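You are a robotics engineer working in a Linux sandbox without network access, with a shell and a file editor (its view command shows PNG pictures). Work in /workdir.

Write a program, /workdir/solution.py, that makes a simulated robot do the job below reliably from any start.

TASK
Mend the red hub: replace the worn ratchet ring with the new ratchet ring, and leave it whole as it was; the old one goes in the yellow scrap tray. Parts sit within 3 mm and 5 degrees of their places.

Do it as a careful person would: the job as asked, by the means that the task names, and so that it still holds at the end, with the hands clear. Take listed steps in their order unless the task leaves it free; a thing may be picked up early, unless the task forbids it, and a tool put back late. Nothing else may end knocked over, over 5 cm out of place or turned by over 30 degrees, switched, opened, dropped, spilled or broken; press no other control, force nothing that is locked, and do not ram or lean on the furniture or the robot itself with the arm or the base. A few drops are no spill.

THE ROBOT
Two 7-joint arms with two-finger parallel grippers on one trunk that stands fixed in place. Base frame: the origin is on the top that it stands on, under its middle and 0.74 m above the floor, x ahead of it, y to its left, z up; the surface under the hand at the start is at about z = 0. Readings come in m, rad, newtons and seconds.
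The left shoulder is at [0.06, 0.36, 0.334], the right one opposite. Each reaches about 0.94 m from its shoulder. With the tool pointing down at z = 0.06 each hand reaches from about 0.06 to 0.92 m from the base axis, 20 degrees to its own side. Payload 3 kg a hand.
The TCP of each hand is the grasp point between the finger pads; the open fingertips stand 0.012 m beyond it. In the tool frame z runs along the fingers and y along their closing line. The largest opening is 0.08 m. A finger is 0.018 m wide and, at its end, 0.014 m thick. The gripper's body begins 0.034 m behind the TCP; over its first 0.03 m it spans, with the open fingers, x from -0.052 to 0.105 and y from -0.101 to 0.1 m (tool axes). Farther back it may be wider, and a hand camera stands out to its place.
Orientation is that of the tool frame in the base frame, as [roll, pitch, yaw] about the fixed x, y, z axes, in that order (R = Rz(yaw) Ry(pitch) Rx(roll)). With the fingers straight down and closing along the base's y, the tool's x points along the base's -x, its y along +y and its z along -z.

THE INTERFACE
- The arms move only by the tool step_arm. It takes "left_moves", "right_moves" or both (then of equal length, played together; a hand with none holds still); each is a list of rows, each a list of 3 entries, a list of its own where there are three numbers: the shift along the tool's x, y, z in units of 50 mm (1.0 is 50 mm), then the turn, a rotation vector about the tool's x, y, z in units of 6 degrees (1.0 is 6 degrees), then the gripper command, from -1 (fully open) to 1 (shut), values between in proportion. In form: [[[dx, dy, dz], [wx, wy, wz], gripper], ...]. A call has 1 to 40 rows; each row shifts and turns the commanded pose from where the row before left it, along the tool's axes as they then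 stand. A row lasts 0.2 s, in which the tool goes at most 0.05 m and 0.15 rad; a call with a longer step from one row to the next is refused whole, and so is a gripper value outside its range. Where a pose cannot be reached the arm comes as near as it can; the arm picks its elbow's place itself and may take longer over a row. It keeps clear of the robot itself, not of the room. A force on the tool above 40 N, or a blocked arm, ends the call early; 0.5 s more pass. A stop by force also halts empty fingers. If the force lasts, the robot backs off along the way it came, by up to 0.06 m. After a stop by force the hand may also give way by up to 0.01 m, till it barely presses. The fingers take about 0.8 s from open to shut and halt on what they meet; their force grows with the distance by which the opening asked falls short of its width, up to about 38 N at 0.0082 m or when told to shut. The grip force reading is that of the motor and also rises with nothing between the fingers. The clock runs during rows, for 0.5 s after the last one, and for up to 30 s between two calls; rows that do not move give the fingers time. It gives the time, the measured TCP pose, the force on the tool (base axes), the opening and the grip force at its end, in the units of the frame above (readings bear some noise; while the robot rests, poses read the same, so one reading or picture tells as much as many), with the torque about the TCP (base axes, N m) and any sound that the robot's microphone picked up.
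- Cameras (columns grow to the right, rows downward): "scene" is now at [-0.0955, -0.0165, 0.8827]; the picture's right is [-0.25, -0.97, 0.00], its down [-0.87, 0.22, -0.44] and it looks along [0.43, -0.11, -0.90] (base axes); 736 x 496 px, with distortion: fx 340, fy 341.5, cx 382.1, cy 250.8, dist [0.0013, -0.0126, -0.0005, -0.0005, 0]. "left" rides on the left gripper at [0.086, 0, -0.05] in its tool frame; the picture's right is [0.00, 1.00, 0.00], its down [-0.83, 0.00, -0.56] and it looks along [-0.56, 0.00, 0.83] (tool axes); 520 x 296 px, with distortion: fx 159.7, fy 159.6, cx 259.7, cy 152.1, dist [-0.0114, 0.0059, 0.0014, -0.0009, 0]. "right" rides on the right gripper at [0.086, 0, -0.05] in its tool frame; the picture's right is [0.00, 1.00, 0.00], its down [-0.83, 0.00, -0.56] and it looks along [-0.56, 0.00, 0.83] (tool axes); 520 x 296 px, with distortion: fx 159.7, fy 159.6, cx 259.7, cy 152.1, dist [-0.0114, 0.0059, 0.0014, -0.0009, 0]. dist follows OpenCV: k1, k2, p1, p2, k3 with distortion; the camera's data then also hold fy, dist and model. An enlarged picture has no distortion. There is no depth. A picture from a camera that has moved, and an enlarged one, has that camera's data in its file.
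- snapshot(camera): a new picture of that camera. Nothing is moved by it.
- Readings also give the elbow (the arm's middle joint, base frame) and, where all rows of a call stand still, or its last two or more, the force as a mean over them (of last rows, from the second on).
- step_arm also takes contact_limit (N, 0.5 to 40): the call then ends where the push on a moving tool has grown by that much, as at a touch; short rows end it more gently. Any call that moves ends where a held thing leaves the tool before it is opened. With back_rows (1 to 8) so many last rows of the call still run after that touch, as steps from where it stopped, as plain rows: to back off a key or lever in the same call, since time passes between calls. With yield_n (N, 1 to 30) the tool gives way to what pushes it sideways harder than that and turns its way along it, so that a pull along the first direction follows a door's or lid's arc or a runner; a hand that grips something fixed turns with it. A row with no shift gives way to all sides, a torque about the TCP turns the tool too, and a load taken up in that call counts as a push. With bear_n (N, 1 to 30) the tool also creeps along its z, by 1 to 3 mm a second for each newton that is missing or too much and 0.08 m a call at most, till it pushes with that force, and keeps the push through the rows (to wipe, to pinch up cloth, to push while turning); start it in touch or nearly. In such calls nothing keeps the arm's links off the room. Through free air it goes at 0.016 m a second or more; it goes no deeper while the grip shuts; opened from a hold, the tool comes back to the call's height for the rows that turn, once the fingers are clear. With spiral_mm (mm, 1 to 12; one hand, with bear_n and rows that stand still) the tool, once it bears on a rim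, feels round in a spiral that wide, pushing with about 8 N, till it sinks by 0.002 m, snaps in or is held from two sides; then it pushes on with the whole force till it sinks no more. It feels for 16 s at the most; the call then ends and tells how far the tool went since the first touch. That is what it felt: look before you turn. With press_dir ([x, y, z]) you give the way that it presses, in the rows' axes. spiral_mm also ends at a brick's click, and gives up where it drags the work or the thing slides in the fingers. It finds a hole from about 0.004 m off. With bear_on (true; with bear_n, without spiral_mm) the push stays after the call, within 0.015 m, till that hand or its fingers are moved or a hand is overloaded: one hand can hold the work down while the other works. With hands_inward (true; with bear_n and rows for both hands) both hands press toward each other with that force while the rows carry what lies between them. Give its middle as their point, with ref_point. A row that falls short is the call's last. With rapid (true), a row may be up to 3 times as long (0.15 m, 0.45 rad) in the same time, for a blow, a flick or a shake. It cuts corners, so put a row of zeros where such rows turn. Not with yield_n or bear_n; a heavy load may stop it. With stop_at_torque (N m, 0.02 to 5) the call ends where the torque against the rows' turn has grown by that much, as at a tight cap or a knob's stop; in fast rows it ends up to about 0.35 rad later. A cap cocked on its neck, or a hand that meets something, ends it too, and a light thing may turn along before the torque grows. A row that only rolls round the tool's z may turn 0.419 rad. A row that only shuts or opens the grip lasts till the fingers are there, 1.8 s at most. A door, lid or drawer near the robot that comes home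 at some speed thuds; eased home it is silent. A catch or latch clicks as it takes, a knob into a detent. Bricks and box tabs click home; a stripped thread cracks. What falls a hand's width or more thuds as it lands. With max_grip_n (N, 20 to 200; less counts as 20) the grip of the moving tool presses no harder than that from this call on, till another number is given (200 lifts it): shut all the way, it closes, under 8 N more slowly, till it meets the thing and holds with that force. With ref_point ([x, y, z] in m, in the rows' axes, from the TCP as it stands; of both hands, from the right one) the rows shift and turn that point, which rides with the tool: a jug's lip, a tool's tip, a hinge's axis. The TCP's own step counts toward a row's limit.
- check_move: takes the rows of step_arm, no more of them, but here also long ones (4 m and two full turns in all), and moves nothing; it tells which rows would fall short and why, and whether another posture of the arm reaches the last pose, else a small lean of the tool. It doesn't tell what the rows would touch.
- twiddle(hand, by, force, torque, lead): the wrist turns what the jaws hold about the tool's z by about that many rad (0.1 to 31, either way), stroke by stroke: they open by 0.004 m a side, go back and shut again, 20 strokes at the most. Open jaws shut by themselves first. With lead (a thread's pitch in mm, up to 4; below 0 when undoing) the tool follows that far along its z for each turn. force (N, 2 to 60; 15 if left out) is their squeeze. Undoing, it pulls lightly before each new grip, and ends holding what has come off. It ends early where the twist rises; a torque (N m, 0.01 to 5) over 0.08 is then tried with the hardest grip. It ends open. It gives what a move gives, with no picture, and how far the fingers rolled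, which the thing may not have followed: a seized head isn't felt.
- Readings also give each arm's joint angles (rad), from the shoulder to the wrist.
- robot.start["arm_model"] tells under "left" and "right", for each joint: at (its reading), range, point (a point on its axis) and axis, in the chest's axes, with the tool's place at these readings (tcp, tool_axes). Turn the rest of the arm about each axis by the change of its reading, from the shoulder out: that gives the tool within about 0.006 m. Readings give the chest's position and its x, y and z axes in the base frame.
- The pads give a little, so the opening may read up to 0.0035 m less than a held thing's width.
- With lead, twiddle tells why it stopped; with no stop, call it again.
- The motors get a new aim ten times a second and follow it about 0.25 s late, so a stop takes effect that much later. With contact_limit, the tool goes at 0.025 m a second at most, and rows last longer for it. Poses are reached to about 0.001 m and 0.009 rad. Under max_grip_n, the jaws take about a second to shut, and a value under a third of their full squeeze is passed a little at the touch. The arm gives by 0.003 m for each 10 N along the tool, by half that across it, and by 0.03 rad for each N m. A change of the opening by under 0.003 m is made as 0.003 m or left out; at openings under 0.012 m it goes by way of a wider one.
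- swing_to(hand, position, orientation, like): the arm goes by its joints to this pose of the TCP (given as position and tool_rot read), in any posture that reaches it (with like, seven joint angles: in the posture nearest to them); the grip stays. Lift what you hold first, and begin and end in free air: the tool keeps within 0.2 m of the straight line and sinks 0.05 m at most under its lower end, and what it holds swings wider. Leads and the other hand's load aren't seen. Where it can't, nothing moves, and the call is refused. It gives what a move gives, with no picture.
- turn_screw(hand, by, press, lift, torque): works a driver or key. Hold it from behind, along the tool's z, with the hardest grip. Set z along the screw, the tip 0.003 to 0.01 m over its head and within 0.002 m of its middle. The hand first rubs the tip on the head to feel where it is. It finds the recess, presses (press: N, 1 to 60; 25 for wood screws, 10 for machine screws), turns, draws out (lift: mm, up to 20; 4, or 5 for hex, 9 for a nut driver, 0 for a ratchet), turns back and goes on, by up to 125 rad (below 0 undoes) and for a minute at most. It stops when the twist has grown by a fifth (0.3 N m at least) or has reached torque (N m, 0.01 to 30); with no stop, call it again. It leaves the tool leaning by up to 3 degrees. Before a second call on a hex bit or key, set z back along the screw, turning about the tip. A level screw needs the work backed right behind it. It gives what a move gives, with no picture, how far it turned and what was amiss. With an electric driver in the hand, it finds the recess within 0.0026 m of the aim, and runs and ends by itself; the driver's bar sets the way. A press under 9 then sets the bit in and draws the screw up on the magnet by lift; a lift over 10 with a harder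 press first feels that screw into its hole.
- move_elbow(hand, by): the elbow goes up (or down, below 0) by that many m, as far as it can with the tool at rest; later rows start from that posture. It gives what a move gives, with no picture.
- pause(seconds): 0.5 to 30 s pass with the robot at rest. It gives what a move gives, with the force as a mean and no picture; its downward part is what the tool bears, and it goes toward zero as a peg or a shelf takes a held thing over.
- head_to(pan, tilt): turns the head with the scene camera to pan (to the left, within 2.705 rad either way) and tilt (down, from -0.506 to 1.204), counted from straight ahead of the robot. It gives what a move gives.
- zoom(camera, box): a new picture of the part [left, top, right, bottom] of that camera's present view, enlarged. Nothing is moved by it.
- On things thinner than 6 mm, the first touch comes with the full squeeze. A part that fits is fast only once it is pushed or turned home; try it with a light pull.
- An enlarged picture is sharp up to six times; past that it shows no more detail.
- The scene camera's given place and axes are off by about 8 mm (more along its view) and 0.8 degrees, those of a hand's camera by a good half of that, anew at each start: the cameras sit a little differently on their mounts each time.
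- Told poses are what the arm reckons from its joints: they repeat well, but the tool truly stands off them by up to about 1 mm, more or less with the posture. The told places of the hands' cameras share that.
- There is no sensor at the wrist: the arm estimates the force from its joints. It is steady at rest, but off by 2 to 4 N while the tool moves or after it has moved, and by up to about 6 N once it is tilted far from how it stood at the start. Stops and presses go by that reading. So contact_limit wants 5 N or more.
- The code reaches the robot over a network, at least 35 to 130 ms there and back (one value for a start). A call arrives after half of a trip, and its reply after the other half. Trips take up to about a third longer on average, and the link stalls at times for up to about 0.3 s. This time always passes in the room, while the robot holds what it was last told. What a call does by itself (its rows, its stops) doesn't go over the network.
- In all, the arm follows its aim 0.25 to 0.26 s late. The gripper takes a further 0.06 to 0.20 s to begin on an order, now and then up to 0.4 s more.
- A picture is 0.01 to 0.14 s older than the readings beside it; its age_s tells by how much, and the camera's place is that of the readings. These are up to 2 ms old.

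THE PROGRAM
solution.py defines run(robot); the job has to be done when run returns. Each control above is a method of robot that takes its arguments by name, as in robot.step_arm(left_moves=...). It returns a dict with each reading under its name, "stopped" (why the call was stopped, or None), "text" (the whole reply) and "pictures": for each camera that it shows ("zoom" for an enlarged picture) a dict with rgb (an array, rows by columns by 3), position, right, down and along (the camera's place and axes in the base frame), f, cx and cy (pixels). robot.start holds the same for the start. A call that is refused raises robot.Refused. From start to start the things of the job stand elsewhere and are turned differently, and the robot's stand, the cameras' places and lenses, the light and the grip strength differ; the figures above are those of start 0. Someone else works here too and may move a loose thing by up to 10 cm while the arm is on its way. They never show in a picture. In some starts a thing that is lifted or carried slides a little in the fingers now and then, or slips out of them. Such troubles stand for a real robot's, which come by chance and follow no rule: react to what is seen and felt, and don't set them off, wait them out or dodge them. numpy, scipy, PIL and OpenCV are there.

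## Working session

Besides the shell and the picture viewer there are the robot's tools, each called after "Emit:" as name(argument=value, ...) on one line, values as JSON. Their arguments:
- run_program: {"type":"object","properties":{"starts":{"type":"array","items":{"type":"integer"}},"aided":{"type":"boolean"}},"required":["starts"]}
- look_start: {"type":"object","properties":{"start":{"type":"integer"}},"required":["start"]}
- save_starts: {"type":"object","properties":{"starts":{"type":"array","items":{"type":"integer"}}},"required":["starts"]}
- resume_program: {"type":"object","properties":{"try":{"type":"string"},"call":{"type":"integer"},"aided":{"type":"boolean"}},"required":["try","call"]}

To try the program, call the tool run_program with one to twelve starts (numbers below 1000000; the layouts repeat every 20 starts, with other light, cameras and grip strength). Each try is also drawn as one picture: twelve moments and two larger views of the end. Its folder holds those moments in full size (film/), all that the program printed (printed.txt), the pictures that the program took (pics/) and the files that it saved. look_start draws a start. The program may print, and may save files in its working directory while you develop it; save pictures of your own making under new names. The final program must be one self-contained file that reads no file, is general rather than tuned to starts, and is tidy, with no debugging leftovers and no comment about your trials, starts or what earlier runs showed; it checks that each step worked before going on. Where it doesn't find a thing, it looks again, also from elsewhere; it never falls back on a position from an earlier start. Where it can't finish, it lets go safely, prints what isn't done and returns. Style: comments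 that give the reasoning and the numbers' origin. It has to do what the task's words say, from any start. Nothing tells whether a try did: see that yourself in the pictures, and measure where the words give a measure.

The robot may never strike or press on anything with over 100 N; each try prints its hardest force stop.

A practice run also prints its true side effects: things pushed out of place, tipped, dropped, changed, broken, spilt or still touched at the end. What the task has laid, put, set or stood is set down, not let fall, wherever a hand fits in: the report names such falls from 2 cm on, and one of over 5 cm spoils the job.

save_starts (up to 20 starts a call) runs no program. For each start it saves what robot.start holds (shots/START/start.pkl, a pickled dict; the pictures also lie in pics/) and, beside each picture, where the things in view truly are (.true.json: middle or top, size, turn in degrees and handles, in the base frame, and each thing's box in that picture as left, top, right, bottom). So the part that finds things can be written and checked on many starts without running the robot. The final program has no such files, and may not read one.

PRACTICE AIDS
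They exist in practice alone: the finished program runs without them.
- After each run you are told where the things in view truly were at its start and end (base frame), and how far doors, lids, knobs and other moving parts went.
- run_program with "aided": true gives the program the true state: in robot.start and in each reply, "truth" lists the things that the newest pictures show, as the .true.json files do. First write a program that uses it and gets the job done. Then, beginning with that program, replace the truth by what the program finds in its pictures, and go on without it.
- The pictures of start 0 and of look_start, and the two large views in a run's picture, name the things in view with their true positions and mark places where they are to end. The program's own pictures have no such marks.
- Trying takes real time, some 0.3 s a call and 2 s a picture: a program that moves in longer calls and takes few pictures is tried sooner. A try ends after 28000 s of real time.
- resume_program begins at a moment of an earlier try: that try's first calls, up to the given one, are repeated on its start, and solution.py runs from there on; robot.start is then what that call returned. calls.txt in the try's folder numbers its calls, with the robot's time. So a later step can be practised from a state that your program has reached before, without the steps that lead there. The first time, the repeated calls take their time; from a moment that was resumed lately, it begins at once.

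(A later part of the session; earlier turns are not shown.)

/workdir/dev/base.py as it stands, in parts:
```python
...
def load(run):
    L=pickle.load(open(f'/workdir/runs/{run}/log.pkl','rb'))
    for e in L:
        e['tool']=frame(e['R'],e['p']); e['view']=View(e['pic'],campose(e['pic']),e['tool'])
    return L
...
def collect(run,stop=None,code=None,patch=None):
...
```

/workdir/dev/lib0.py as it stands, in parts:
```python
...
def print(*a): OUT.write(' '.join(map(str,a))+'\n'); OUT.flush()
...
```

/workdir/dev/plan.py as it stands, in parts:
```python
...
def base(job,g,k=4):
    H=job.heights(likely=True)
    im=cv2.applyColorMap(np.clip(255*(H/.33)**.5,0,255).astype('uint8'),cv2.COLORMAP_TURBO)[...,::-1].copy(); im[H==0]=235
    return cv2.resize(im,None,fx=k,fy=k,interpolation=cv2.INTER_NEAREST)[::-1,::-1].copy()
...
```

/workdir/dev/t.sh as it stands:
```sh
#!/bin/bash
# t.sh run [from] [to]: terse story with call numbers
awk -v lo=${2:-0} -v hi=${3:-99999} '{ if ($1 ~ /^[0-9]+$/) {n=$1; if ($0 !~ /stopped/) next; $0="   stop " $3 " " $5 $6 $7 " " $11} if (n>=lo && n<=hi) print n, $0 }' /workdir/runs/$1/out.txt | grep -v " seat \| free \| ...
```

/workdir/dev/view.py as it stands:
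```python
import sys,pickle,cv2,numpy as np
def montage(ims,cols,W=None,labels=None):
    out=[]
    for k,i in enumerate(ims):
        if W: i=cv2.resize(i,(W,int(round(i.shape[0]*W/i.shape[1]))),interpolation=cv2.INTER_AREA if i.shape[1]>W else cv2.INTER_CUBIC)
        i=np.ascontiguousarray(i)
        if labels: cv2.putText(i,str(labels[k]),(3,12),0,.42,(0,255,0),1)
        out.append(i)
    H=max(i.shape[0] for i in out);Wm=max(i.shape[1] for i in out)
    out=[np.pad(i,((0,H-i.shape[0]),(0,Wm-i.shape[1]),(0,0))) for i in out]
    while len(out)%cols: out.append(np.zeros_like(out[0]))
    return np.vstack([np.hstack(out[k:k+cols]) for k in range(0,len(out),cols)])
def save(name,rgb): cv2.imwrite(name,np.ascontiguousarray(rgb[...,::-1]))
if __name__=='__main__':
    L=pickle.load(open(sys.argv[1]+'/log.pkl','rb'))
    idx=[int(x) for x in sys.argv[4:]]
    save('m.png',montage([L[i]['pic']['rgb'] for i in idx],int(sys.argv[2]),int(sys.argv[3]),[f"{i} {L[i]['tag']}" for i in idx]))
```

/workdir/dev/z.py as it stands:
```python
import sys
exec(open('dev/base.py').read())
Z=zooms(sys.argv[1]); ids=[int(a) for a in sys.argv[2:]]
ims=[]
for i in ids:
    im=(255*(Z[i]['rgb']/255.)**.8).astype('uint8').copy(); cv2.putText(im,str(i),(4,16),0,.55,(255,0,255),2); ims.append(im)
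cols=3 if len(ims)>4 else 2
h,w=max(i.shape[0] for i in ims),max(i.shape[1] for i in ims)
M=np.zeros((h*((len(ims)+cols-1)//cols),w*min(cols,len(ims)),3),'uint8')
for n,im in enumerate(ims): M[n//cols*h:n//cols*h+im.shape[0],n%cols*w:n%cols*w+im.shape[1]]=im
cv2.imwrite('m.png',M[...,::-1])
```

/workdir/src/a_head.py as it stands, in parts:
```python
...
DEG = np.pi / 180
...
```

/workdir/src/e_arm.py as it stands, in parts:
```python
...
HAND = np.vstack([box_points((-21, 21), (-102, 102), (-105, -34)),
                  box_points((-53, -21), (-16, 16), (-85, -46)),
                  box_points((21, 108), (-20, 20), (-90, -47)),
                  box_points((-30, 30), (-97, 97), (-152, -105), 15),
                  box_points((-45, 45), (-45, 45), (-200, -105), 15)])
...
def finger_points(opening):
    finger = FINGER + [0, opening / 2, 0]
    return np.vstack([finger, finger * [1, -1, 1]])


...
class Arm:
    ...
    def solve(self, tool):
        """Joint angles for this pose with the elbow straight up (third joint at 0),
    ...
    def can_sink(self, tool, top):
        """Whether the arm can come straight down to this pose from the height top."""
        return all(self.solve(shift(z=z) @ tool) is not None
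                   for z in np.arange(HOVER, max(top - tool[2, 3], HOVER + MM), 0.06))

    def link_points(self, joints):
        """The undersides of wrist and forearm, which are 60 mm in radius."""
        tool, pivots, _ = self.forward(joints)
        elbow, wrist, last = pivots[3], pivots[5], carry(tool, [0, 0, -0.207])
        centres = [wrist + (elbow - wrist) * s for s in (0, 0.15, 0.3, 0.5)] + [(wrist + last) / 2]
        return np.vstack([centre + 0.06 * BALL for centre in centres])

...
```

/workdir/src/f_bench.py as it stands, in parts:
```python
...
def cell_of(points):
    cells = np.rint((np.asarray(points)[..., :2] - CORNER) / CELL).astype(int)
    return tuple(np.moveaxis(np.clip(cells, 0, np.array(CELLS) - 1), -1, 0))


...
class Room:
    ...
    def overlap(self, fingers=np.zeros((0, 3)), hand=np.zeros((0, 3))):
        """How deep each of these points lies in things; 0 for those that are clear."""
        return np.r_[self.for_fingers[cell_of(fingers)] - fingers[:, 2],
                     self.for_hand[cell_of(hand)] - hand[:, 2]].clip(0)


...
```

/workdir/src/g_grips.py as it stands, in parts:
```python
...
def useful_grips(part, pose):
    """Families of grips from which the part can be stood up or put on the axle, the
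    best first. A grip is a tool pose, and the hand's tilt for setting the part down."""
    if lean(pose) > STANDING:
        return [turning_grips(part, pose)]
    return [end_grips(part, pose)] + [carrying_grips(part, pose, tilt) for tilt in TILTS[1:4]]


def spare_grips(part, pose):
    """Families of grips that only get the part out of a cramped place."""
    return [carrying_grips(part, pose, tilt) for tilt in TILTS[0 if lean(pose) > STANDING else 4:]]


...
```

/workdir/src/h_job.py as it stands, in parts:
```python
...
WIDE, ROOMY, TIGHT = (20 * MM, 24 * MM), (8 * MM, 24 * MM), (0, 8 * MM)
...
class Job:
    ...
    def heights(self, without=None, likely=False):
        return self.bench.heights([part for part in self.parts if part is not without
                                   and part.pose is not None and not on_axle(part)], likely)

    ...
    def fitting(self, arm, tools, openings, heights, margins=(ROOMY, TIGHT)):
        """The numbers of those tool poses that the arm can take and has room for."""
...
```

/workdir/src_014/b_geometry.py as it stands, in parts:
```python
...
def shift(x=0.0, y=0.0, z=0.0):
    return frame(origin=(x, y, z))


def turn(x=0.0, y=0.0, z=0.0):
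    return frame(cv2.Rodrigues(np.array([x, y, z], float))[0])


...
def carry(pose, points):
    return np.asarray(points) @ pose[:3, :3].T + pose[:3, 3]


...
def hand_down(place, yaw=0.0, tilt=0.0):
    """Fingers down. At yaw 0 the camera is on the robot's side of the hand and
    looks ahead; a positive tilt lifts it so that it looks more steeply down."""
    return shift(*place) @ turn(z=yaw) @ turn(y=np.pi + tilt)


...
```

```bash
cd /workdir && dev/t.sh 019_start35 | tail -30; echo; dev/t.sh 019_start37 | tail -60; tail -25 runs/019_start35/out.txt | cut -c1-170
```

```text
396 yield
396 File "solution.py", line 1847, in run
396 job.mend()
396 ~~~~~~~~^^
396 File "solution.py", line 1806, in mend
396 self.bring(part, "hub")
396 ~~~~~~~~~~^^^^^^^^^^^^^
396 File "solution.py", line 1781, in bring
396 self.advance(part, goal)
396 ~~~~~~~~~~~~^^^^^^^^^^^^
396 File "solution.py", line 1757, in advance
396 return self.search(part)
396 ~~~~~~~~~~~^^^^^^
396 File "solution.py", line 1466, in search
396 if look(part):
396 ~~~~^^^^^^
396 File "solution.py", line 1440, in search_bench
396 pairs = [pair for key, views in self.resurvey().items()
396 ~~~~~~~~~~~~~^^
396 File "solution.py", line 1430, in resurvey
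396 stations = self.survey(self.surveyed_around)
396 File "solution.py", line 1207, in survey
396 raise Stuck("the arm cannot get over the bench")
396 <run_path>.Stuck: the arm cannot get over the bench
396 
396 ## Not done: the new ring has to go on the hub.
396 ## Not done: the spring has to go on the hub.
396 ## Not done: the body has to go on the hub.
396 ## Not done: the cap has to go on the hub.
398 ## cpu 69.7 calls 399

179 stop l [0.284,-0.104,0.013] 0.024
188 grip worn ring left [0.309 -0.265 0.134] [0. 0.]
197 down worn ring left [0.399 -0.107 0.015] [0. 0.]
211 stop l [0.399,-0.107,0.017] 0.028
215 grip worn ring right [0.401 -0.108 0.013] [0.111 0. ]
254 down worn ring right [0.419 -0.407 0.018] [0. 0.]
266 stop r [0.419,-0.408,0.019] 0.028
292 grip new ring left [0.205 -0.153 0.014] [0. 0.]
299 teeth 0.001 0.768
313 thread new ring [0.576 0.030 1.553 ]
318 grip spring left [0.284 -0.104 0.013] [0.110 0. ]
345 thread spring [-0.222 0.064 0.909]
350 grip body left [0.413 -0.183 0.024] [0.102 0. ]
356 ## the body is no longer where it was
383 likely body (0.488,-0.180)0.39 (0.520,-0.180)0.09 (0.344,-0.160)0.09 (0.284,-0.232)0.06 (0.356,-0.132)0.06
394 grip body left [0.490 -0.176 0.026] [28. -28.]
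412 down body left [0.368 -0.081 0.026] [-28. 0.]
427 stop l [0.368,-0.081,0.026] 0.034
431 grip body left [0.368 -0.079 0.024] [0.248 0. ]
458 stop l [0.310,-0.265,0.176] 0.034
459 thread body [0.203 0.130 1.417 ]
464 grip cap left [0.338 -0.14 0.015 ] [0.021 0. ]
479 stop l [0.337,-0.139,0.186] 0
509 likely cap (0.376,-0.176)0.65 (0.284,-0.020)0.16 (0.344,0.036)0.13 (0.540,-0.240)0.12 (0.264,-0.044)0.12
519 grip cap left [0.378 -0.172 0.018] [30. 53.816]
538 down cap left [0.408 -0.21 0.020] [53.816 0. ]
555 stop l [0.408,-0.209,0.02] 0.020
559 grip cap left [0.408 -0.214 0.014] [0. 0.]
574 ## the cap is no longer where it was
602 likely cap (0.408,-0.220)0.64 (0.540,-0.252)0.14 (0.660,-0.380)0.13 (0.340,0.036)0.12 (0.536,-0.380)0.11
613 grip cap left [0.412 -0.217 0.013] [0. 0.]
632 ## the fingers missed the cap
660 likely cap (0.412,-0.220)0.66 (0.540,-0.240)0.16 (0.660,-0.368)0.13 (0.536,-0.380)0.12 (0.288,-0.024)0.12
671 grip cap left [0.410 -0.218 0.013] [0. 0.]
690 ## the fingers missed the cap
718 likely cap (0.412,-0.216)0.67 (0.540,-0.240)0.16 (0.660,-0.368)0.13 (0.288,-0.020)0.12 (0.340,0.036)0.11
729 grip cap left [0.412 -0.217 0.014] [0. 0.]
748 ## the fingers missed the cap
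776 likely cap (0.408,-0.216)0.65 (0.540,-0.240)0.17 (0.660,-0.368)0.13 (0.288,-0.020)0.12 (0.536,-0.380)0.11
787 grip cap left [0.411 -0.218 0.014] [0. 0.]
805 ## the fingers missed the cap
833 likely cap (0.412,-0.216)0.70 (0.540,-0.240)0.16 (0.660,-0.368)0.12 (0.284,-0.020)0.12 (0.536,-0.380)0.12
844 grip cap left [0.413 -0.216 0.015] [0. 0.]
862 ## the fingers missed the cap
862 ## the job has stopped: the cap did not get to the hub
862 Traceback (most recent call last):
862 File "solution.py", line 1838, in reported
862 yield
862 File "solution.py", line 1847, in run
862 job.mend()
862 ~~~~~~~~^^
862 File "solution.py", line 1806, in mend
862 self.bring(part, "hub")
862 ~~~~~~~~~~^^^^^^^^^^^^^
862 File "solution.py", line 1790, in bring
862 raise Stuck(f"the {part.name} did not get to the {goal}")
862 <run_path>.Stuck: the cap did not get to the hub
862 
862 ## Not done: the cap has to go on the hub.
875 ## cpu 157.8 calls 876
  File "solution.py", line 1781, in bring
    self.advance(part, goal)
    ~~~~~~~~~~~~^^^^^^^^^^^^
  File "solution.py", line 1757, in advance
    return self.search(part)
           ~~~~~~~~~~~^^^^^^
  File "solution.py", line 1466, in search
    if look(part):
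       ~~~~^^^^^^
  File "solution.py", line 1440, in search_bench
    pairs = [pair for key, views in self.resurvey().items()
                                    ~~~~~~~~~~~~~^^
  File "solution.py", line 1430, in resurvey
    stations = self.survey(self.surveyed_around)
  File "solution.py", line 1207, in survey
    raise Stuck("the arm cannot get over the bench")
<run_path>.Stuck: the arm cannot get over the bench

## Not done: the new ring has to go on the hub.
## Not done: the spring has to go on the hub.
## Not done: the freehub body has to go on the hub.
## Not done: the end cap has to go on the hub.
  397 step_ l 615.3 [0.2194, -0.2697, 0.2965] [0.9, -0.2, -0.7] 0.0415 [1.08, 0.39, 0.21]  left hand out of reach, approached as far as the arm can: row 1 (row 1: the arm
  398 step_ l 616.1 [0.2194, -0.2697, 0.2965] [0.9, -0.1, -0.7] 0.0415 [1.08, 0.39, 0.21]  left hand out of reach, approached as far as the arm can: row 1 (row 1: the arm
## cpu 69.7 calls 399
```

```bash
cd /workdir && dev/t.sh 019_start35 | grep -v 'File\|^[0-9]* [~a-z]*[.(]' | head -40; awk '$1>=368 && $1<=398' runs/019_start35/out.txt | cut -c1-200; grep -n "^   grip new\|^  37[0-9]\|^  38[0-9]" runs/019_start35/out.txt | cut -c1-80 | head -40
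```

```text
85 teeth 0.000 0.855
98 grip cap left [0.310 -0.265 0.175] [0. 0.]
107 down cap left [0.411 -0.184 0.014] [0. 0.]
121 stop l [0.412,-0.184,0.017] 0.020
128 grip body left [0.309 -0.265 0.144] [0. 0.]
137 down body left [0.295 -0.135 0.023] [0. 0.]
140 stop l [0.299,-0.158,0.237] 0
169 likely body (0.568,0.184)0.19 (0.268,-0.012)0.10 (0.548,0.160)0.10 (0.392,-0.180)0.08 (0.420,-0.200)0.06
191 grip spring left [0.310 -0.265 0.143 ] [0. 0.]
200 down spring left [0.328 -0.136 0.013] [0. 0.]
217 stop l [0.328,-0.136,0.014] 0.024
226 grip worn ring left [0.308 -0.265 0.135] [0. 0.]
235 down worn ring left [0.26 -0.136 0.016] [0. 0.]
246 stop l [0.259,-0.135,0.017] 0.028
250 grip worn ring right [0.258 -0.139 0.015 ] [15. 15.]
287 down worn ring right [0.416 -0.420 0.018] [15. 0.]
304 stop r [0.416,-0.421,0.018] 0.028
328 grip new ring left [0.220 -0.272 0.018] [15. -15.]
342 grip new ring left [0.22 -0.271 0.018] [15. -15.]
346 grip new ring left [0.221 -0.273 0.018] [15. -15.]
350 grip new ring left [0.221 -0.271 0.019] [28. -28.]
357 stop l [0.222,-0.272,0.103] 0.041
358 grip new ring left [0.219 -0.271 0.018] [15. -15.]
363 stop l [0.219,-0.270,0.126] 0.041
364 grip new ring left [0.222 -0.271 0.019] [28. -28.]
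365 grip new ring left [0.221 -0.271 0.019] [28. -28.]
372 stop l [0.22,-0.272,0.090] 0.041
373 grip new ring left [0.219 -0.270 0.018] [15. -15.]
378 stop l [0.220,-0.27,0.136] 0.041
379 ## the new ring lies where no hand can grip it
396 ## the job has stopped: the arm cannot get over the bench
396 Traceback (most recent call last):
396 yield
396 ~~~~~~~~^^
396 ~~~~~~~~~~^^^^^^^^^^^^^
396 ~~~~~~~~~~~~^^^^^^^^^^^^
396 return self.search(part)
396 ~~~~~~~~~~~^^^^^^
396 if look(part):
396 ~~~~^^^^^^
  368 step_ l 555.4 [0.2225, -0.271, 0.1963] [-1.0, 2.0, 2.6] 0.0415 [1.16, 0.44, 0.08] 
  370 step_ l 556.5 [0.2221, -0.2709, 0.1965] [-1.1, 2.2, 2.4] 0.0415 [1.16, 0.44, 0.08] 
  371 step_ l 565.1 [0.2202, -0.2721, 0.1166] [1.1, -0.2, 2.0] 0.0415 [1.17, 0.59, 0.08] 
  372 step_ l 569 [0.22, -0.2722, 0.0905] [0.7, 2.1, 1.2] 0.0415 [1.16, 0.64, 0.1] stopped in row 16 (left hand): the force on the tool changed by as muc
  373 step_ l 571.6 [0.22, -0.2722, 0.1364] [1.6, 2.3, 2.9] 0.0415 [1.16, 0.55, 0.09] 
  374 step_ l 573.2 [0.2202, -0.2721, 0.1856] [2.2, 1.6, 1.7] 0.0415 [1.15, 0.46, 0.09] 
  375 swing l 574.5 [0.2201, -0.2697, 0.186] [-0.4, 0.1, 1.6] 0.0415 [1.3, 0.51, -0.04] 
  377 step_ l 575.5 [0.2199, -0.2697, 0.1861] [-0.5, 0.1, 1.4] 0.0415 [1.3, 0.51, -0.04] 
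  378 step_ l 581.7 [0.2207, -0.27, 0.1367] [2.3, 0.7, 1.0] 0.0415 [1.13, 0.59, 0.16] stopped in row 28 (left hand): the force on the tool changed by as muc
  379 step_ l 584.2 [0.2191, -0.2696, 0.1815] [0.9, 1.4, -0.1] 0.0415 [1.11, 0.52, 0.18] 
  380 step_ l 586.1 [0.2194, -0.2696, 0.2966] [1.1, -0.3, -0.5] 0.0415 [1.08, 0.39, 0.21]  left hand out of reach, approached as far as the arm can: row 5 (row 5: the arm would meet
  381 step_ l 587.3 [0.2194, -0.2697, 0.2965] [0.9, -0.3, -0.5] 0.0415 [1.08, 0.39, 0.21]  left hand out of reach, approached as far as the arm can: row 1 (row 1: the arm would meet
  382 step_ l 588.4 [0.2194, -0.2697, 0.2965] [1.1, -0.1, -0.6] 0.0415 [1.08, 0.39, 0.21]  left hand out of reach, approached as far as the arm can: row 1 (row 1: the arm would meet
  383 step_ l 591.6 [0.2194, -0.2697, 0.2965] [1.0, -0.2, -0.6] 0.0415 [1.08, 0.39, 0.21]  left hand out of reach, approached as far as the arm can: row 1 (row 1: the arm would meet
  384 step_ l 594.7 [0.2194, -0.2697, 0.2965] [1.0, -0.1, -0.6] 0.0415 [1.08, 0.39, 0.21]  left hand out of reach, approached as far as the arm can: row 1 (row 1: the arm would meet
  385 step_ l 595.9 [0.2194, -0.2697, 0.2965] [1.1, -0.3, -0.6] 0.0415 [1.08, 0.39, 0.21]  left hand out of reach, approached as far as the arm can: row 1 (row 1: the arm would meet
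  386 step_ l 597 [0.2194, -0.2697, 0.2965] [1.0, -0.3, -0.6] 0.0415 [1.08, 0.39, 0.21]  left hand out of reach, approached as far as the arm can: row 1 (row 1: the arm would meet
  387 step_ l 598.2 [0.2194, -0.2697, 0.2965] [1.0, -0.1, -0.7] 0.0415 [1.08, 0.39, 0.21]  left hand out of reach, approached as far as the arm can: row 1 (row 1: the arm would meet
  388 step_ l 599.3 [0.2194, -0.2697, 0.2965] [1.1, -0.2, -0.6] 0.0415 [1.08, 0.39, 0.21]  left hand out of reach, approached as far as the arm can: row 1 (row 1: the arm would meet
  389 step_ l 600.5 [0.2194, -0.2697, 0.2965] [1.0, -0.1, -0.5] 0.0415 [1.08, 0.39, 0.21]  left hand out of reach, approached as far as the arm can: row 1 (row 1: the arm would meet
  390 step_ l 601.7 [0.2194, -0.2697, 0.2965] [0.9, -0.1, -0.6] 0.0415 [1.08, 0.39, 0.21]  left hand out of reach, approached as far as the arm can: row 1 (row 1: the arm would meet
  391 step_ l 602.8 [0.2194, -0.2697, 0.2965] [1.1, -0.3, -0.5] 0.0415 [1.08, 0.39, 0.21]  left hand out of reach, approached as far as the arm can: row 1 (row 1: the arm would meet
  392 step_ l 603.9 [0.2194, -0.2697, 0.2965] [1.0, -0.2, -0.6] 0.0415 [1.08, 0.39, 0.21]  left hand out of reach, approached as far as the arm can: row 1 (row 1: the arm would meet
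  393 step_ l 605.1 [0.2194, -0.2697, 0.2965] [1.0, -0.2, -0.6] 0.0415 [1.08, 0.39, 0.21]  left hand out of reach, approached as far as the arm can: row 1 (row 1: the arm would meet
  394 step_ l 606.3 [0.2194, -0.2697, 0.2965] [0.8, -0.2, -0.6] 0.0415 [1.08, 0.39, 0.21]  left hand out of reach, approached as far as the arm can: row 1 (row 1: the arm would meet
  395 step_ l 607.5 [0.2194, -0.2697, 0.2965] [0.9, -0.2, -0.8] 0.0415 [1.08, 0.39, 0.21]  left hand out of reach, approached as far as the arm can: row 1 (row 1: the arm would meet
  396 step_ l 610.5 [0.2194, -0.2697, 0.2965] [0.9, -0.1, -0.7] 0.0415 [1.08, 0.39, 0.21]  left hand out of reach, approached as far as the arm can: row 1 (row 1: the arm would meet
  397 step_ l 615.3 [0.2194, -0.2697, 0.2965] [0.9, -0.2, -0.7] 0.0415 [1.08, 0.39, 0.21]  left hand out of reach, approached as far as the arm can: row 1 (row 1: the arm would meet
  398 step_ l 616.1 [0.2194, -0.2697, 0.2965] [0.9, -0.1, -0.7] 0.0415 [1.08, 0.39, 0.21]  left hand out of reach, approached as far as the arm can: row 1 (row 1: the arm would meet
352:   grip new ring left [ 0.2205 -0.2726  0.0187] [ 15. -15.]
366:   grip new ring left [ 0.22   -0.2719  0.0187] [ 15. -15.]
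370:   grip new ring left [ 0.2212 -0.2731  0.0187] [ 15. -15.]
374:   grip new ring left [ 0.2218 -0.2714  0.0196] [ 28. -28.]
381:   grip new ring left [ 0.2197 -0.2712  0.0187] [ 15. -15.]
387:   grip new ring left [ 0.2221 -0.2716  0.0196] [ 28. -28.]
389:   grip new ring left [ 0.2215 -0.2711  0.0196] [ 28. -28.]
392:  370 step_ l 556.5 [0.2221, -0.2709, 0.1965] [-1.1, 2.2, 2.4] 0.0415 [1.16,
393:  371 step_ l 565.1 [0.2202, -0.2721, 0.1166] [1.1, -0.2, 2.0] 0.0415 [1.17,
394:  372 step_ l 569 [0.22, -0.2722, 0.0905] [0.7, 2.1, 1.2] 0.0415 [1.16, 0.64
395:  373 step_ l 571.6 [0.22, -0.2722, 0.1364] [1.6, 2.3, 2.9] 0.0415 [1.16, 0.
396:   grip new ring left [ 0.2196 -0.2703  0.0187] [ 15. -15.]
397:  374 step_ l 573.2 [0.2202, -0.2721, 0.1856] [2.2, 1.6, 1.7] 0.0415 [1.15, 
398:  375 swing l 574.5 [0.2201, -0.2697, 0.186] [-0.4, 0.1, 1.6] 0.0415 [1.3, 0
399:  377 step_ l 575.5 [0.2199, -0.2697, 0.1861] [-0.5, 0.1, 1.4] 0.0415 [1.3, 
400:  378 step_ l 581.7 [0.2207, -0.27, 0.1367] [2.3, 0.7, 1.0] 0.0415 [1.13, 0.
401:  379 step_ l 584.2 [0.2191, -0.2696, 0.1815] [0.9, 1.4, -0.1] 0.0415 [1.11,
404:  380 step_ l 586.1 [0.2194, -0.2696, 0.2966] [1.1, -0.3, -0.5] 0.0415 [1.08
405:  381 step_ l 587.3 [0.2194, -0.2697, 0.2965] [0.9, -0.3, -0.5] 0.0415 [1.08
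406:  382 step_ l 588.4 [0.2194, -0.2697, 0.2965] [1.1, -0.1, -0.6] 0.0415 [1.08
407:  383 step_ l 591.6 [0.2194, -0.2697, 0.2965] [1.0, -0.2, -0.6] 0.0415 [1.08
408:  384 step_ l 594.7 [0.2194, -0.2697, 0.2965] [1.0, -0.1, -0.6] 0.0415 [1.08
409:  385 step_ l 595.9 [0.2194, -0.2697, 0.2965] [1.1, -0.3, -0.6] 0.0415 [1.08
410:  386 step_ l 597 [0.2194, -0.2697, 0.2965] [1.0, -0.3, -0.6] 0.0415 [1.08, 
411:  387 step_ l 598.2 [0.2194, -0.2697, 0.2965] [1.0, -0.1, -0.7] 0.0415 [1.08
412:  388 step_ l 599.3 [0.2194, -0.2697, 0.2965] [1.1, -0.2, -0.6] 0.0415 [1.08
413:  389 step_ l 600.5 [0.2194, -0.2697, 0.2965] [1.0, -0.1, -0.5] 0.0415 [1.08
```

```bash
cd /workdir && X=zzz dev/t.sh 019_start37 500 700; grep -n " identify" runs/019_start37/out.txt; awk '$1>=538 && $1<=632 && $2=="zoom" {printf $1" "}' runs/019_start37/out.txt
```

```text
509 likely cap (0.376,-0.176)0.65 (0.284,-0.020)0.16 (0.344,0.036)0.13 (0.540,-0.240)0.12 (0.264,-0.044)0.12
519 shows cap 0.705 0.870 [0.371 -0.172 0.016 ] 179.8
519 grip cap left [0.378 -0.172 0.018] [30. 53.816]
532 shows cap 0.774 1 [0.371 -0.172 0.016 ] 179.8
538 down cap left [0.408 -0.21 0.020] [53.816 0. ]
552 shows cap 0.670 0.921 [0.408 -0.212 0.058 ] 96.71
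555 stop l [0.408,-0.209,0.02] 0.020
559 shows cap 0.559 1 [0.408 -0.209 0.012] 96.48
559 grip cap left [0.408 -0.214 0.014] [0. 0.]
574 shows cap 0.318 0.986 [0.410 -0.21 0.012] 96.46
574 ## the cap is no longer where it was
602 likely cap (0.408,-0.220)0.64 (0.540,-0.252)0.14 (0.660,-0.380)0.13 (0.340,0.036)0.12 (0.536,-0.380)0.11
613 shows cap 0.515 1 [0.410 -0.210 0.010] 89.05
613 grip cap left [0.412 -0.217 0.013] [0. 0.]
625 shows cap 0.677 1 [0.409 -0.211 0.010] 89.18
632 ## the fingers missed the cap
660 likely cap (0.412,-0.220)0.66 (0.540,-0.240)0.16 (0.660,-0.368)0.13 (0.536,-0.380)0.12 (0.288,-0.024)0.12
671 shows cap 0.544 1 [0.406 -0.211 0.010] 89.16
671 grip cap left [0.410 -0.218 0.013] [0. 0.]
683 shows cap 0.558 0.997 [0.405 -0.212 0.010] 89.18
690 ## the fingers missed the cap
83:   identify 2 0.79/0 0.32/92 0.72/8
428:   identify 2 0.80/0 0.33/95 0.56/14
564:   identify 2 0.71/180 0.30/92 0.50/158
666:   identify 2 0.30/0 0.52/89 0.33/75
728:   identify 2 0.31/0 0.54/89 0.36/76
790:   identify 2 0.26/0 0.54/89 0.35/76
852:   identify 2 0.28/180 0.49/89 0.35/108
913:   identify 2 0.27/180 0.42/89 0.34/160
551 552 559 574 579 580 581 582 586 587 588 589 592 593 594 595 599 600 601 602 609 613 625 
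```

```bash
cd /workdir && awk '/^  613 /,/^  634 /' runs/019_start37/out.txt | cut -c1-150; python3 dev/z.py 019_start37 559 574 609 613 625 683
```

```text
  613 zoom
   identify 2 0.30/0 0.52/89 0.33/75
   shows end cap 0.5156 1 [ 0.4109 -0.2106  0.0108] 89.05
   grip end cap left [ 0.4126 -0.2176  0.0139] [0. 0.]
  614 step_ l 929.4 [0.3892, -0.1518, 0.3196] [0.1, -0.7, -1.7] 0.0795 [1.0, 0.19, 0.0] 
  615 swing l 931 [0.4023, -0.185, 0.321] [-0.5, -0.1, -0.9] 0.0795 [1.0, 0.3, 0.0] 
  616 swing l 932.6 [0.4122, -0.2168, 0.3204] [-0.1, 1.1, -1.7] 0.0795 [1.0, 0.4, 0.03] 
  618 step_ l 934.5 [0.4124, -0.217, 0.182] [1.6, 0.0, -1.0] 0.0795 [0.98, 0.55, 0.05] 
  620 step_ l 935.7 [0.4122, -0.2168, 0.1813] [1.7, -0.4, -1.0] 0.0372 [0.98, 0.55, 0.05] 
  621 step_ l 944.2 [0.4125, -0.2174, 0.1016] [0.5, -1.0, -0.2] 0.0372 [1.0, 0.68, 0.03] 
  622 step_ l 948 [0.4124, -0.2175, 0.0701] [-0.1, -1.2, -0.4] 0.0372 [1.0, 0.74, 0.03] 
  623 step_ l 949.3 [0.4124, -0.2172, 0.0622] [-0.8, -0.8, -0.1] 0.0372 [1.0, 0.75, 0.03] 
  624 step_ l 950.3 [0.4123, -0.2172, 0.0592] [-0.7, -1.2, -0.1] 0.0372 [1.0, 0.76, 0.03] 
  625 zoom
   shows end cap 0.6773 1 [ 0.4096 -0.2112  0.0108] 89.18
  626 step_ l 951.1 [0.4113, -0.218, 0.0591] [-0.9, -1.2, -0.6] 0.0372 [1.0, 0.76, 0.03] 
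  627 step_ l 955.1 [0.412, -0.2189, 0.025] [-1.1, -0.8, -0.5] 0.0372 [1.01, 0.83, 0.01] 
  628 step_ l 956.5 [0.4108, -0.2182, 0.0177] [-0.9, -0.3, 0.2] 0.0372 [1.01, 0.85, 0.01] 
  629 step_ l 957.4 [0.4113, -0.2182, 0.0137] [-0.7, 0.3, -0.2] 0.0372 [1.01, 0.86, 0.01] 
  630 step_ l 958.6 [0.4112, -0.2182, 0.0136] [-0.6, 0.4, 0.0] 0.016 [1.01, 0.86, 0.01] 
  631 step_ l 959.5 [0.4112, -0.2182, 0.0135] [-0.6, 0.4, 0.1] 0.034 [1.01, 0.86, 0.01] 
  632 step_ l 961.3 [0.411, -0.218, 0.0585] [0.3, 0.1, -1.9] 0.034 [1.0, 0.76, 0.02] 
## the fingers missed the end cap
## looking for the end cap
  633 step_ l 964.7 [0.4098, -0.2186, 0.4061] [1.2, -1.5, -0.5] 0.034 [0.98, 0.39, 0.06] 
  634 swing l 966.6 [0.3572, -0.1962, 0.4092] [0.3, 0.8, -1.4] 0.034 [1.03, 0.26, 0.02] 
```

View /workdir/m.png

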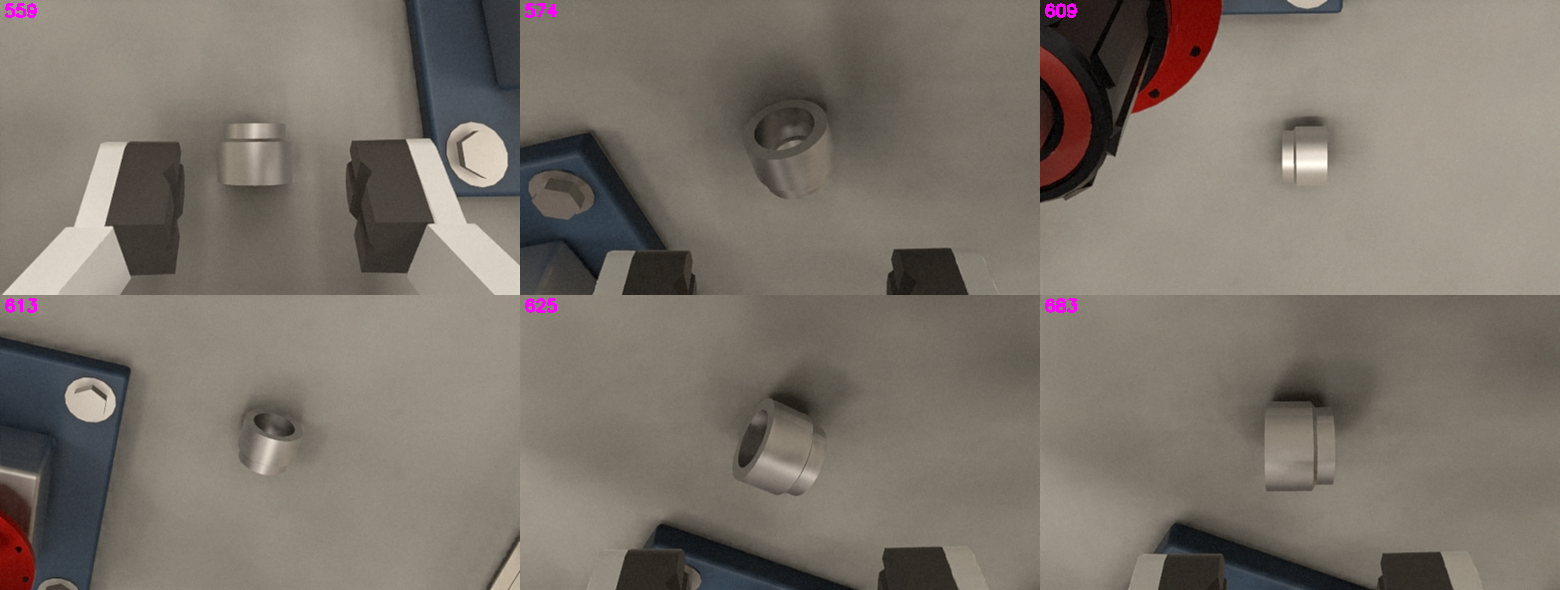

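```bash
cd /workdir && python3 - <<'E'
import json,glob,pickle,numpy as np
for s in range(20):
    T={}
    for f in glob.glob(f'shots/{s}/**/*.true.json',recursive=True):
        d=json.load(open(f)); d=d if isinstance(d,list) else d.get('things',d)
        for t in d: T[t['name']]=t
    g=lambda n: T.get(n,{}).get('centre') or T.get(n,{}).get('middle')
    st=pickle.load(open(f'shots/{s}/start.pkl','rb'))
    r,h=g('new ratchet ring'),g('axle end cap') or g('black freehub body')
    print(s,r,h,st['arm_model']['right']['point'][0], r and np.round([np.hypot(r[0]-.06,abs(r[1])-.36), h and np.hypot(r[0]-h[0],r[1]-h[1]) or 0],3))
L=pickle.load(open('runs/019_start35/log.pkl','rb'))
for i in (380,):
    print(L[i][2]['text'][:1800])
print(L[0][2]['arm_model']['right'])
for i in range(328,380):
    if L[i][0]=='check_move' or isinstance(L[i][2],str): print(i,L[i][0],(L[i][2] if isinstance(L[i][2],str) else L[i][2]['text'])[:250])
E
```

```text
0 [0.217, -0.186, 0.005] [0.31, -0.165, 0.168] [0.06, -0.36, 0.0] [0.234 0.095]
1 [0.362, -0.123, 0.005] [0.26, -0.215, 0.168] [0.06, -0.36, 0.0] [0.384 0.137]
2 [0.433, 0.129, 0.005] [0.31, 0.035, 0.168] [0.06, -0.36, 0.0] [0.439 0.155]
3 [0.218, -0.089, 0.005] [0.31, -0.215, 0.168] [0.06, -0.36, 0.0] [0.314 0.156]
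4 [0.403, -0.209, 0.005] [0.26, -0.215, 0.168] [0.06, -0.36, 0.0] [0.375 0.143]
5 [0.168, -0.006, 0.005] [0.26, 0.085, 0.168] [0.06, -0.36, 0.0] [0.37  0.129]
6 [0.161, -0.097, 0.005] [0.31, -0.215, 0.168] [0.06, -0.36, 0.0] [0.282 0.19 ]
7 [0.4, 0.105, 0.005] [0.31, 0.035, 0.168] [0.06, -0.36, 0.0] [0.425 0.114]
8 [0.331, -0.07, 0.005] [0.31, -0.215, 0.168] [0.06, -0.36, 0.0] [0.397 0.147]
9 [0.2, -0.145, 0.005] [0.31, -0.215, 0.168] [0.06, -0.36, 0.0] [0.257 0.13 ]
10 [0.189, -0.042, 0.005] [0.31, -0.115, 0.168] [0.06, -0.36, 0.0] [0.343 0.141]
11 [0.26, -0.046, 0.005] [0.31, 0.035, 0.168] [0.06, -0.36, 0.0] [0.372 0.095]
12 [0.352, -0.008, 0.005] [0.31, -0.115, 0.168] [0.06, -0.36, 0.0] [0.457 0.115]
13 [0.21, -0.234, 0.005] [0.31, -0.215, 0.168] [0.06, -0.36, 0.0] [0.196 0.102]
14 [0.374, -0.043, 0.005] [0.31, -0.115, 0.168] [0.06, -0.36, 0.0] [0.446 0.096]
15 [0.222, -0.273, 0.005] [0.31, -0.265, 0.168] [0.06, -0.36, 0.0] [0.184 0.088]
16 [0.19, -0.135, 0.005] [0.31, -0.165, 0.168] [0.06, -0.36, 0.0] [0.26  0.124]
17 [0.205, -0.152, 0.005] [0.31, -0.265, 0.168] [0.06, -0.36, 0.0] [0.254 0.154]
18 [0.142, 0.15, 0.005] [0.31, 0.035, 0.168] [0.06, -0.36, 0.0] [0.225 0.204]
19 [0.264, 0.143, 0.005] [0.26, -0.015, 0.168] [0.06, -0.36, 0.0] [0.298 0.158]
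time: 586.1
left_position: [0.2194, -0.2696, 0.2966]
left_tool_rot: [-3.142, 0.26, 0.0]
left_force: [1.1, -0.3, -0.5]
left_torque: [0.09, 0.02, 0.03]
left_opening: 0.0415
left_grip_force: 0.2
left_joint angles: [1.082, 0.391, 0.206, 1.634, 0.183, 1.208, -1.939]
left_elbow: [0.1371, 0.1799, 0.596]
left hand out of reach, approached as far as the arm can: row 5 (row 5: the arm would meet the other arm; short by 0.009 m and 0.0 rad)
right_position: [0.0896, -0.7792, 0.48]
right_tool_rot: [-3.142, 0.002, 1.639]
right_force: [-0.5, -2.3, 0.5]
right_torque: [0.18, 0.07, 0.21]
right_opening: 0.0418
right_grip_force: 0.0
right_joint angles: [-1.522, -0.438, 0.017, 2.14, 0.007, 1.438, -0.003]
right_elbow: [0.059, -0.2999, 0.655]
left joints allow a turn about the tool's z of: [0.0, 0.0]
chest position: [-0.0001, -0.0001, 0.3339]
chest axes: [[1.0, 0.0, 0.0], [0.0, 1.0, 0.0], [0.0, 0.0, 1.0]]
head pan, tilt: [0.0, 1.148]
{'at': [-0.51557, -0.57666, -0.04154, 2.53596, -0.02461, 1.18176, -0.54158], 'range': [[-2.86234, 2.86234], [-1.72788, 1.72788], [-2.86234, 2.86234], [0.10472, 3.03687], [-2.86234, 2.86234], [-0.57596, 3.12414], [-3.64774, 2.07694]], 'point': [[0.06, -0.36, 0.0], [0.06, -0.36, 0.0], [-0.0899, -0.275, 0.2649], [-0.0315, -0.3121, 0.3099], [0.2988, -0.513, 0.2407], [0.2988, -0.513, 0.2407], [0.3743, -0.5583, 0.1337]], 'axis': [[0.0, 0.0, 1.0], [0.4931, 0.87, 0.0], [-0.4744, 0.2689, 0.8383], [0.523, 0.8521, 0.0226], [0.7932, -0.4767, -0.379], [0.5151, 0.8571, -0.0001], [0.0002, -0.0002, -1.0]], 'slides': [False, False, False, False, False, False, False], 'tcp': [0.3743, -0.5584, 0.0337], 'tool_axes': [[-1.0, -0.0005, -0.0002], [-0.0005, 1.0, -0.0002], [0.0002, -0.0002, -1.0]]}
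339 swing_to it found no way there; nothing moved
340 check_move every row is in reach
342 check_move left hand would fall short: row 6, 7, 8, 9, 10, 11, 12, 13, 14, 15 (row 6: the arm would meet the other arm; short by 0.011 m and 0.0 rad; another posture of the arm reaches the last pose)
343 swing_to it found no way there; nothing moved
344 check_move every row is in reach
346 check_move left hand would fall short: row 6, 7, 8, 9, 10, 11, 12, 13 (row 6: the arm would meet the other arm; short by 0.012 m and 0.0 rad; another posture of the arm reaches the last pose)
347 swing_to it found no way there; nothing moved
348 check_move every row is in reach
350 check_move left hand would fall short: row 6, 7, 8, 9, 10, 11, 12, 13 (row 6: the arm would meet the other arm; short by 0.02 m and 0.0 rad; another posture of the arm reaches the last pose)
352 check_move every row is in reach
354 check_move every row is in reach
361 check_move every row is in reach
367 check_move every row is in reach
369 check_move every row is in reach
376 check_move every row is in reach
```

```bash
cd /workdir && awk '/^  328 /,/^  368 /' runs/019_start35/out.txt | cut -c1-135; python3 - <<'E'
import cv2,glob
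fs=sorted(glob.glob('/workdir/runs/019_start35/film/*')); print(fs[-4:])
E
```

```text
  328 zoom
axle 0.8121 [ 0.3101 -0.2651  0.0007] [-0.0927 -0.1088 -0.0093]
   grip new ring left [ 0.2205 -0.2726  0.0187] [ 15. -15.]
  329 step_ l 496.9 [0.3103, -0.2655, 0.4193] [1.7, 2.7, 0.5] 0.0415 [1.15, 0.38, 0.05] 
  330 swing l 498.3 [0.342, -0.1884, 0.4451] [1.0, -0.1, 2.8] 0.0415 [1.07, 0.18, 0.03] 
  331 swing l 500.2 [0.3581, -0.1089, 0.4583] [3.1, 0.3, -0.6] 0.0415 [1.01, -0.02, -0.0] 
  332 swing l 501.4 [0.3598, -0.0284, 0.4582] [1.3, 1.4, 2.1] 0.0415 [0.95, -0.23, -0.04] 
  333 swing l 502.6 [0.3499, 0.0497, 0.4451] [1.5, 1.8, 0.8] 0.0415 [0.85, -0.43, -0.02] 
  334 swing l 503.8 [0.3294, 0.1201, 0.4201] [0.7, 1.8, 0.5] 0.0415 [0.75, -0.63, -0.02] 
  335 swing l 505.9 [0.3347, 0.0445, 0.4374] [-0.1, 0.9, 1.8] 0.0415 [0.81, -0.46, 0.02] 
  336 swing l 507.2 [0.3275, -0.0358, 0.4455] [2.5, -0.2, 0.0] 0.0415 [0.92, -0.29, 0.02] 
  337 swing l 508.5 [0.307, -0.1178, 0.446] [-1.0, 0.7, -0.4] 0.0415 [1.0, -0.12, 0.05] 
  338 swing l 509.8 [0.2708, -0.1979, 0.4368] [0.5, 0.8, 1.1] 0.0415 [1.05, 0.04, 0.11] 
  339 swing_to REFUSED it found no way there; nothing moved
  341 step_ l 512.7 [0.2208, -0.2723, 0.4204] [2.2, 0.2, 1.8] 0.0415 [0.93, 0.22, 0.37] 
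  342 left hand would fall short: row 6, 7, 8, 9, 10, 11, 12, 13, 14, 15 (row 6: the arm would meet the other arm; short by 0.011 m and
   grip new ring left [ 0.22   -0.2719  0.0187] [ 15. -15.]
  343 swing_to REFUSED it found no way there; nothing moved
  345 step_ l 515.1 [0.2206, -0.2714, 0.4202] [0.8, -1.2, 0.6] 0.0415 [0.71, 0.3, 0.63] 
  346 left hand would fall short: row 6, 7, 8, 9, 10, 11, 12, 13 (row 6: the arm would meet the other arm; short by 0.012 m and 0.0 rad
   grip new ring left [ 0.2212 -0.2731  0.0187] [ 15. -15.]
  347 swing_to REFUSED it found no way there; nothing moved
  349 step_ l 518 [0.221, -0.2734, 0.4204] [0.4, 1.2, -0.3] 0.0415 [0.7, 0.22, 0.64] 
  350 left hand would fall short: row 6, 7, 8, 9, 10, 11, 12, 13 (row 6: the arm would meet the other arm; short by 0.02 m and 0.0 rad;
   grip new ring left [ 0.2218 -0.2714  0.0196] [ 28. -28.]
  351 swing l 520.1 [0.2217, -0.2709, 0.4203] [0.8, 1.7, -0.4] 0.0415 [1.16, 0.16, 0.06] 
  353 step_ l 523.2 [0.2214, -0.2697, 0.1623] [0.0, 1.9, 1.2] 0.0415 [1.15, 0.46, 0.12] 
  355 step_ l 524.2 [0.2213, -0.2697, 0.1622] [0.5, 2.5, 0.7] 0.0415 [1.15, 0.46, 0.12] 
  356 step_ l 525 [0.221, -0.2714, 0.1619] [0.1, 2.5, 0.9] 0.0415 [1.15, 0.47, 0.12] 
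  357 step_ l 532.2 [0.2222, -0.2728, 0.1039] [1.2, 0.2, 3.2] 0.0415 [1.15, 0.58, 0.14] stopped in row 33 (left hand): the force on the
  358 step_ l 534.6 [0.2211, -0.2716, 0.1484] [1.1, 1.4, 0.2] 0.0415 [1.15, 0.49, 0.13] 
   grip new ring left [ 0.2197 -0.2712  0.0187] [ 15. -15.]
  359 step_ l 538.5 [0.2213, -0.2712, 0.1861] [1.5, 0.7, 0.0] 0.0415 [1.15, 0.42, 0.12] 
  360 swing l 539.8 [0.2192, -0.2708, 0.1858] [-0.5, 0.3, 1.3] 0.0415 [1.3, 0.48, -0.04] 
  362 step_ l 540.7 [0.2193, -0.2708, 0.186] [-0.5, 0.3, 1.4] 0.0415 [1.3, 0.48, -0.04] 
  363 step_ l 547.9 [0.2191, -0.2701, 0.1261] [-1.5, 1.8, 0.4] 0.0415 [1.24, 0.57, 0.04] stopped in row 32 (left hand): the force on th
  364 step_ l 550.3 [0.2193, -0.2707, 0.1711] [2.7, 1.0, 1.9] 0.0415 [1.23, 0.5, 0.05] 
   grip new ring left [ 0.2221 -0.2716  0.0196] [ 28. -28.]
  365 step_ l 552.5 [0.2193, -0.2713, 0.2687] [1.3, 1.3, 1.2] 0.0415 [1.2, 0.38, 0.06]  left hand out of reach, approached as far as th
   grip new ring left [ 0.2215 -0.2711  0.0196] [ 28. -28.]
  366 swing l 554 [0.2215, -0.2706, 0.2687] [1.6, 1.3, 0.7] 0.0415 [1.18, 0.34, 0.04] 
  368 step_ l 555.4 [0.2225, -0.271, 0.1963] [-1.0, 2.0, 2.6] 0.0415 [1.16, 0.44, 0.08] 
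['/workdir/runs/019_start35/film/08_320s.png', '/workdir/runs/019_start35/film/09_398s.png', '/workdir/runs/019_start35/film/10_552s.png', '/workdir/runs/019_start35/film/11_616s.png']
```

```bash
cd /workdir && cat > /tmp/p1.py <<'E'
exec(open('/workdir/dev/base.py').read())
rec,job,g=collect('019_start35',328)
globals().update(g)
part=job.new; left,right=job.arms
print(left.side,part.pose[:3,3])
H=job.heights(without=part,likely=True)
im=cv2.applyColorMap((np.sqrt(H/.33)*255).astype('uint8'),cv2.COLORMAP_JET)
i0,j0=cell_of([0.0,-0.52]); i1,j1=cell_of([0.46,-0.05])
im[cell_of(part.pose[:3,3])]=255
cv2.imwrite('m.png',cv2.resize(im[i0:i1,j0:j1][::-1,::-1],None,fx=6,fy=6,interpolation=cv2.INTER_NEAREST))
for out in (-1.5,-2.0,-2.3,-2.6):
    right.parked=shift(*right.shoulder[:2])@turn(z=out)@hand_down((.42,0,.48))
    print('park',out,right.solve(right.parked))
    for fam in useful_grips(part,part.pose)+spare_grips(part,part.pose):
        tools=[t for t,_ in fam]
        print('   tilt',np.degrees(fam[0][1]).round(),[round(np.degrees(np.arctan2(-tools[n][0,1],tools[n][1,1]))) for n in job.fitting(left,tools,.042,H)])
room=job.room(left,H,TIGHT)
for yaw in np.arange(-45,46,5):
    t=hand_down((*part.pose[:2,3],.0145),yaw*DEG); j=left.solve(t)
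    o=room.overlap(hand=carry(t,HAND)); P=carry(t,HAND)[o>0]
    print(yaw,room.overlap(carry(t,finger_points(.042))).max().round(3),o.max().round(3),len(P),len(P) and P.mean(0).round(3),j is not None and room.overlap(hand=left.link_points(j)).max().round(3),left.can_sink(t,.22))
E
python3 /tmp/p1.py
```

```text
replay ends at 328 endTraceback (most recent call last):
  File "/tmp/p1.py", line 16, in <module>
    print('   tilt',np.degrees(fam[0][1]).round(),[round(np.degrees(np.arctan2(-tools[n][0,1],tools[n][1,1]))) for n in job.fitting(left,tools,.042,H)])
                               ~~~^^^
IndexError: list index out of range
```

View /workdir/m.png

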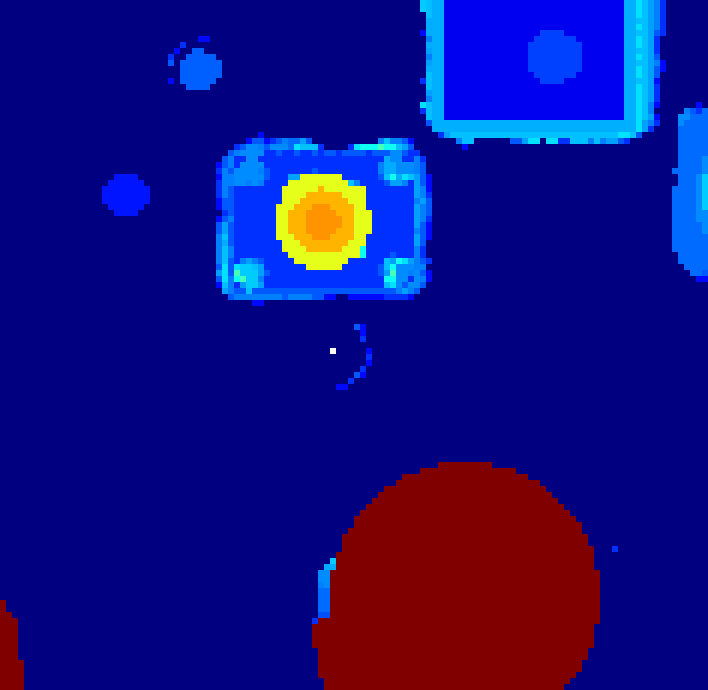

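```bash
cd /workdir && sed -i 's/        tools=\[t for t,_ in fam\]/        if not fam: continue\n        tools=[t for t,_ in fam]/' /tmp/p1.py && python3 /tmp/p1.py
```

```text
replay ends at 328 end
```

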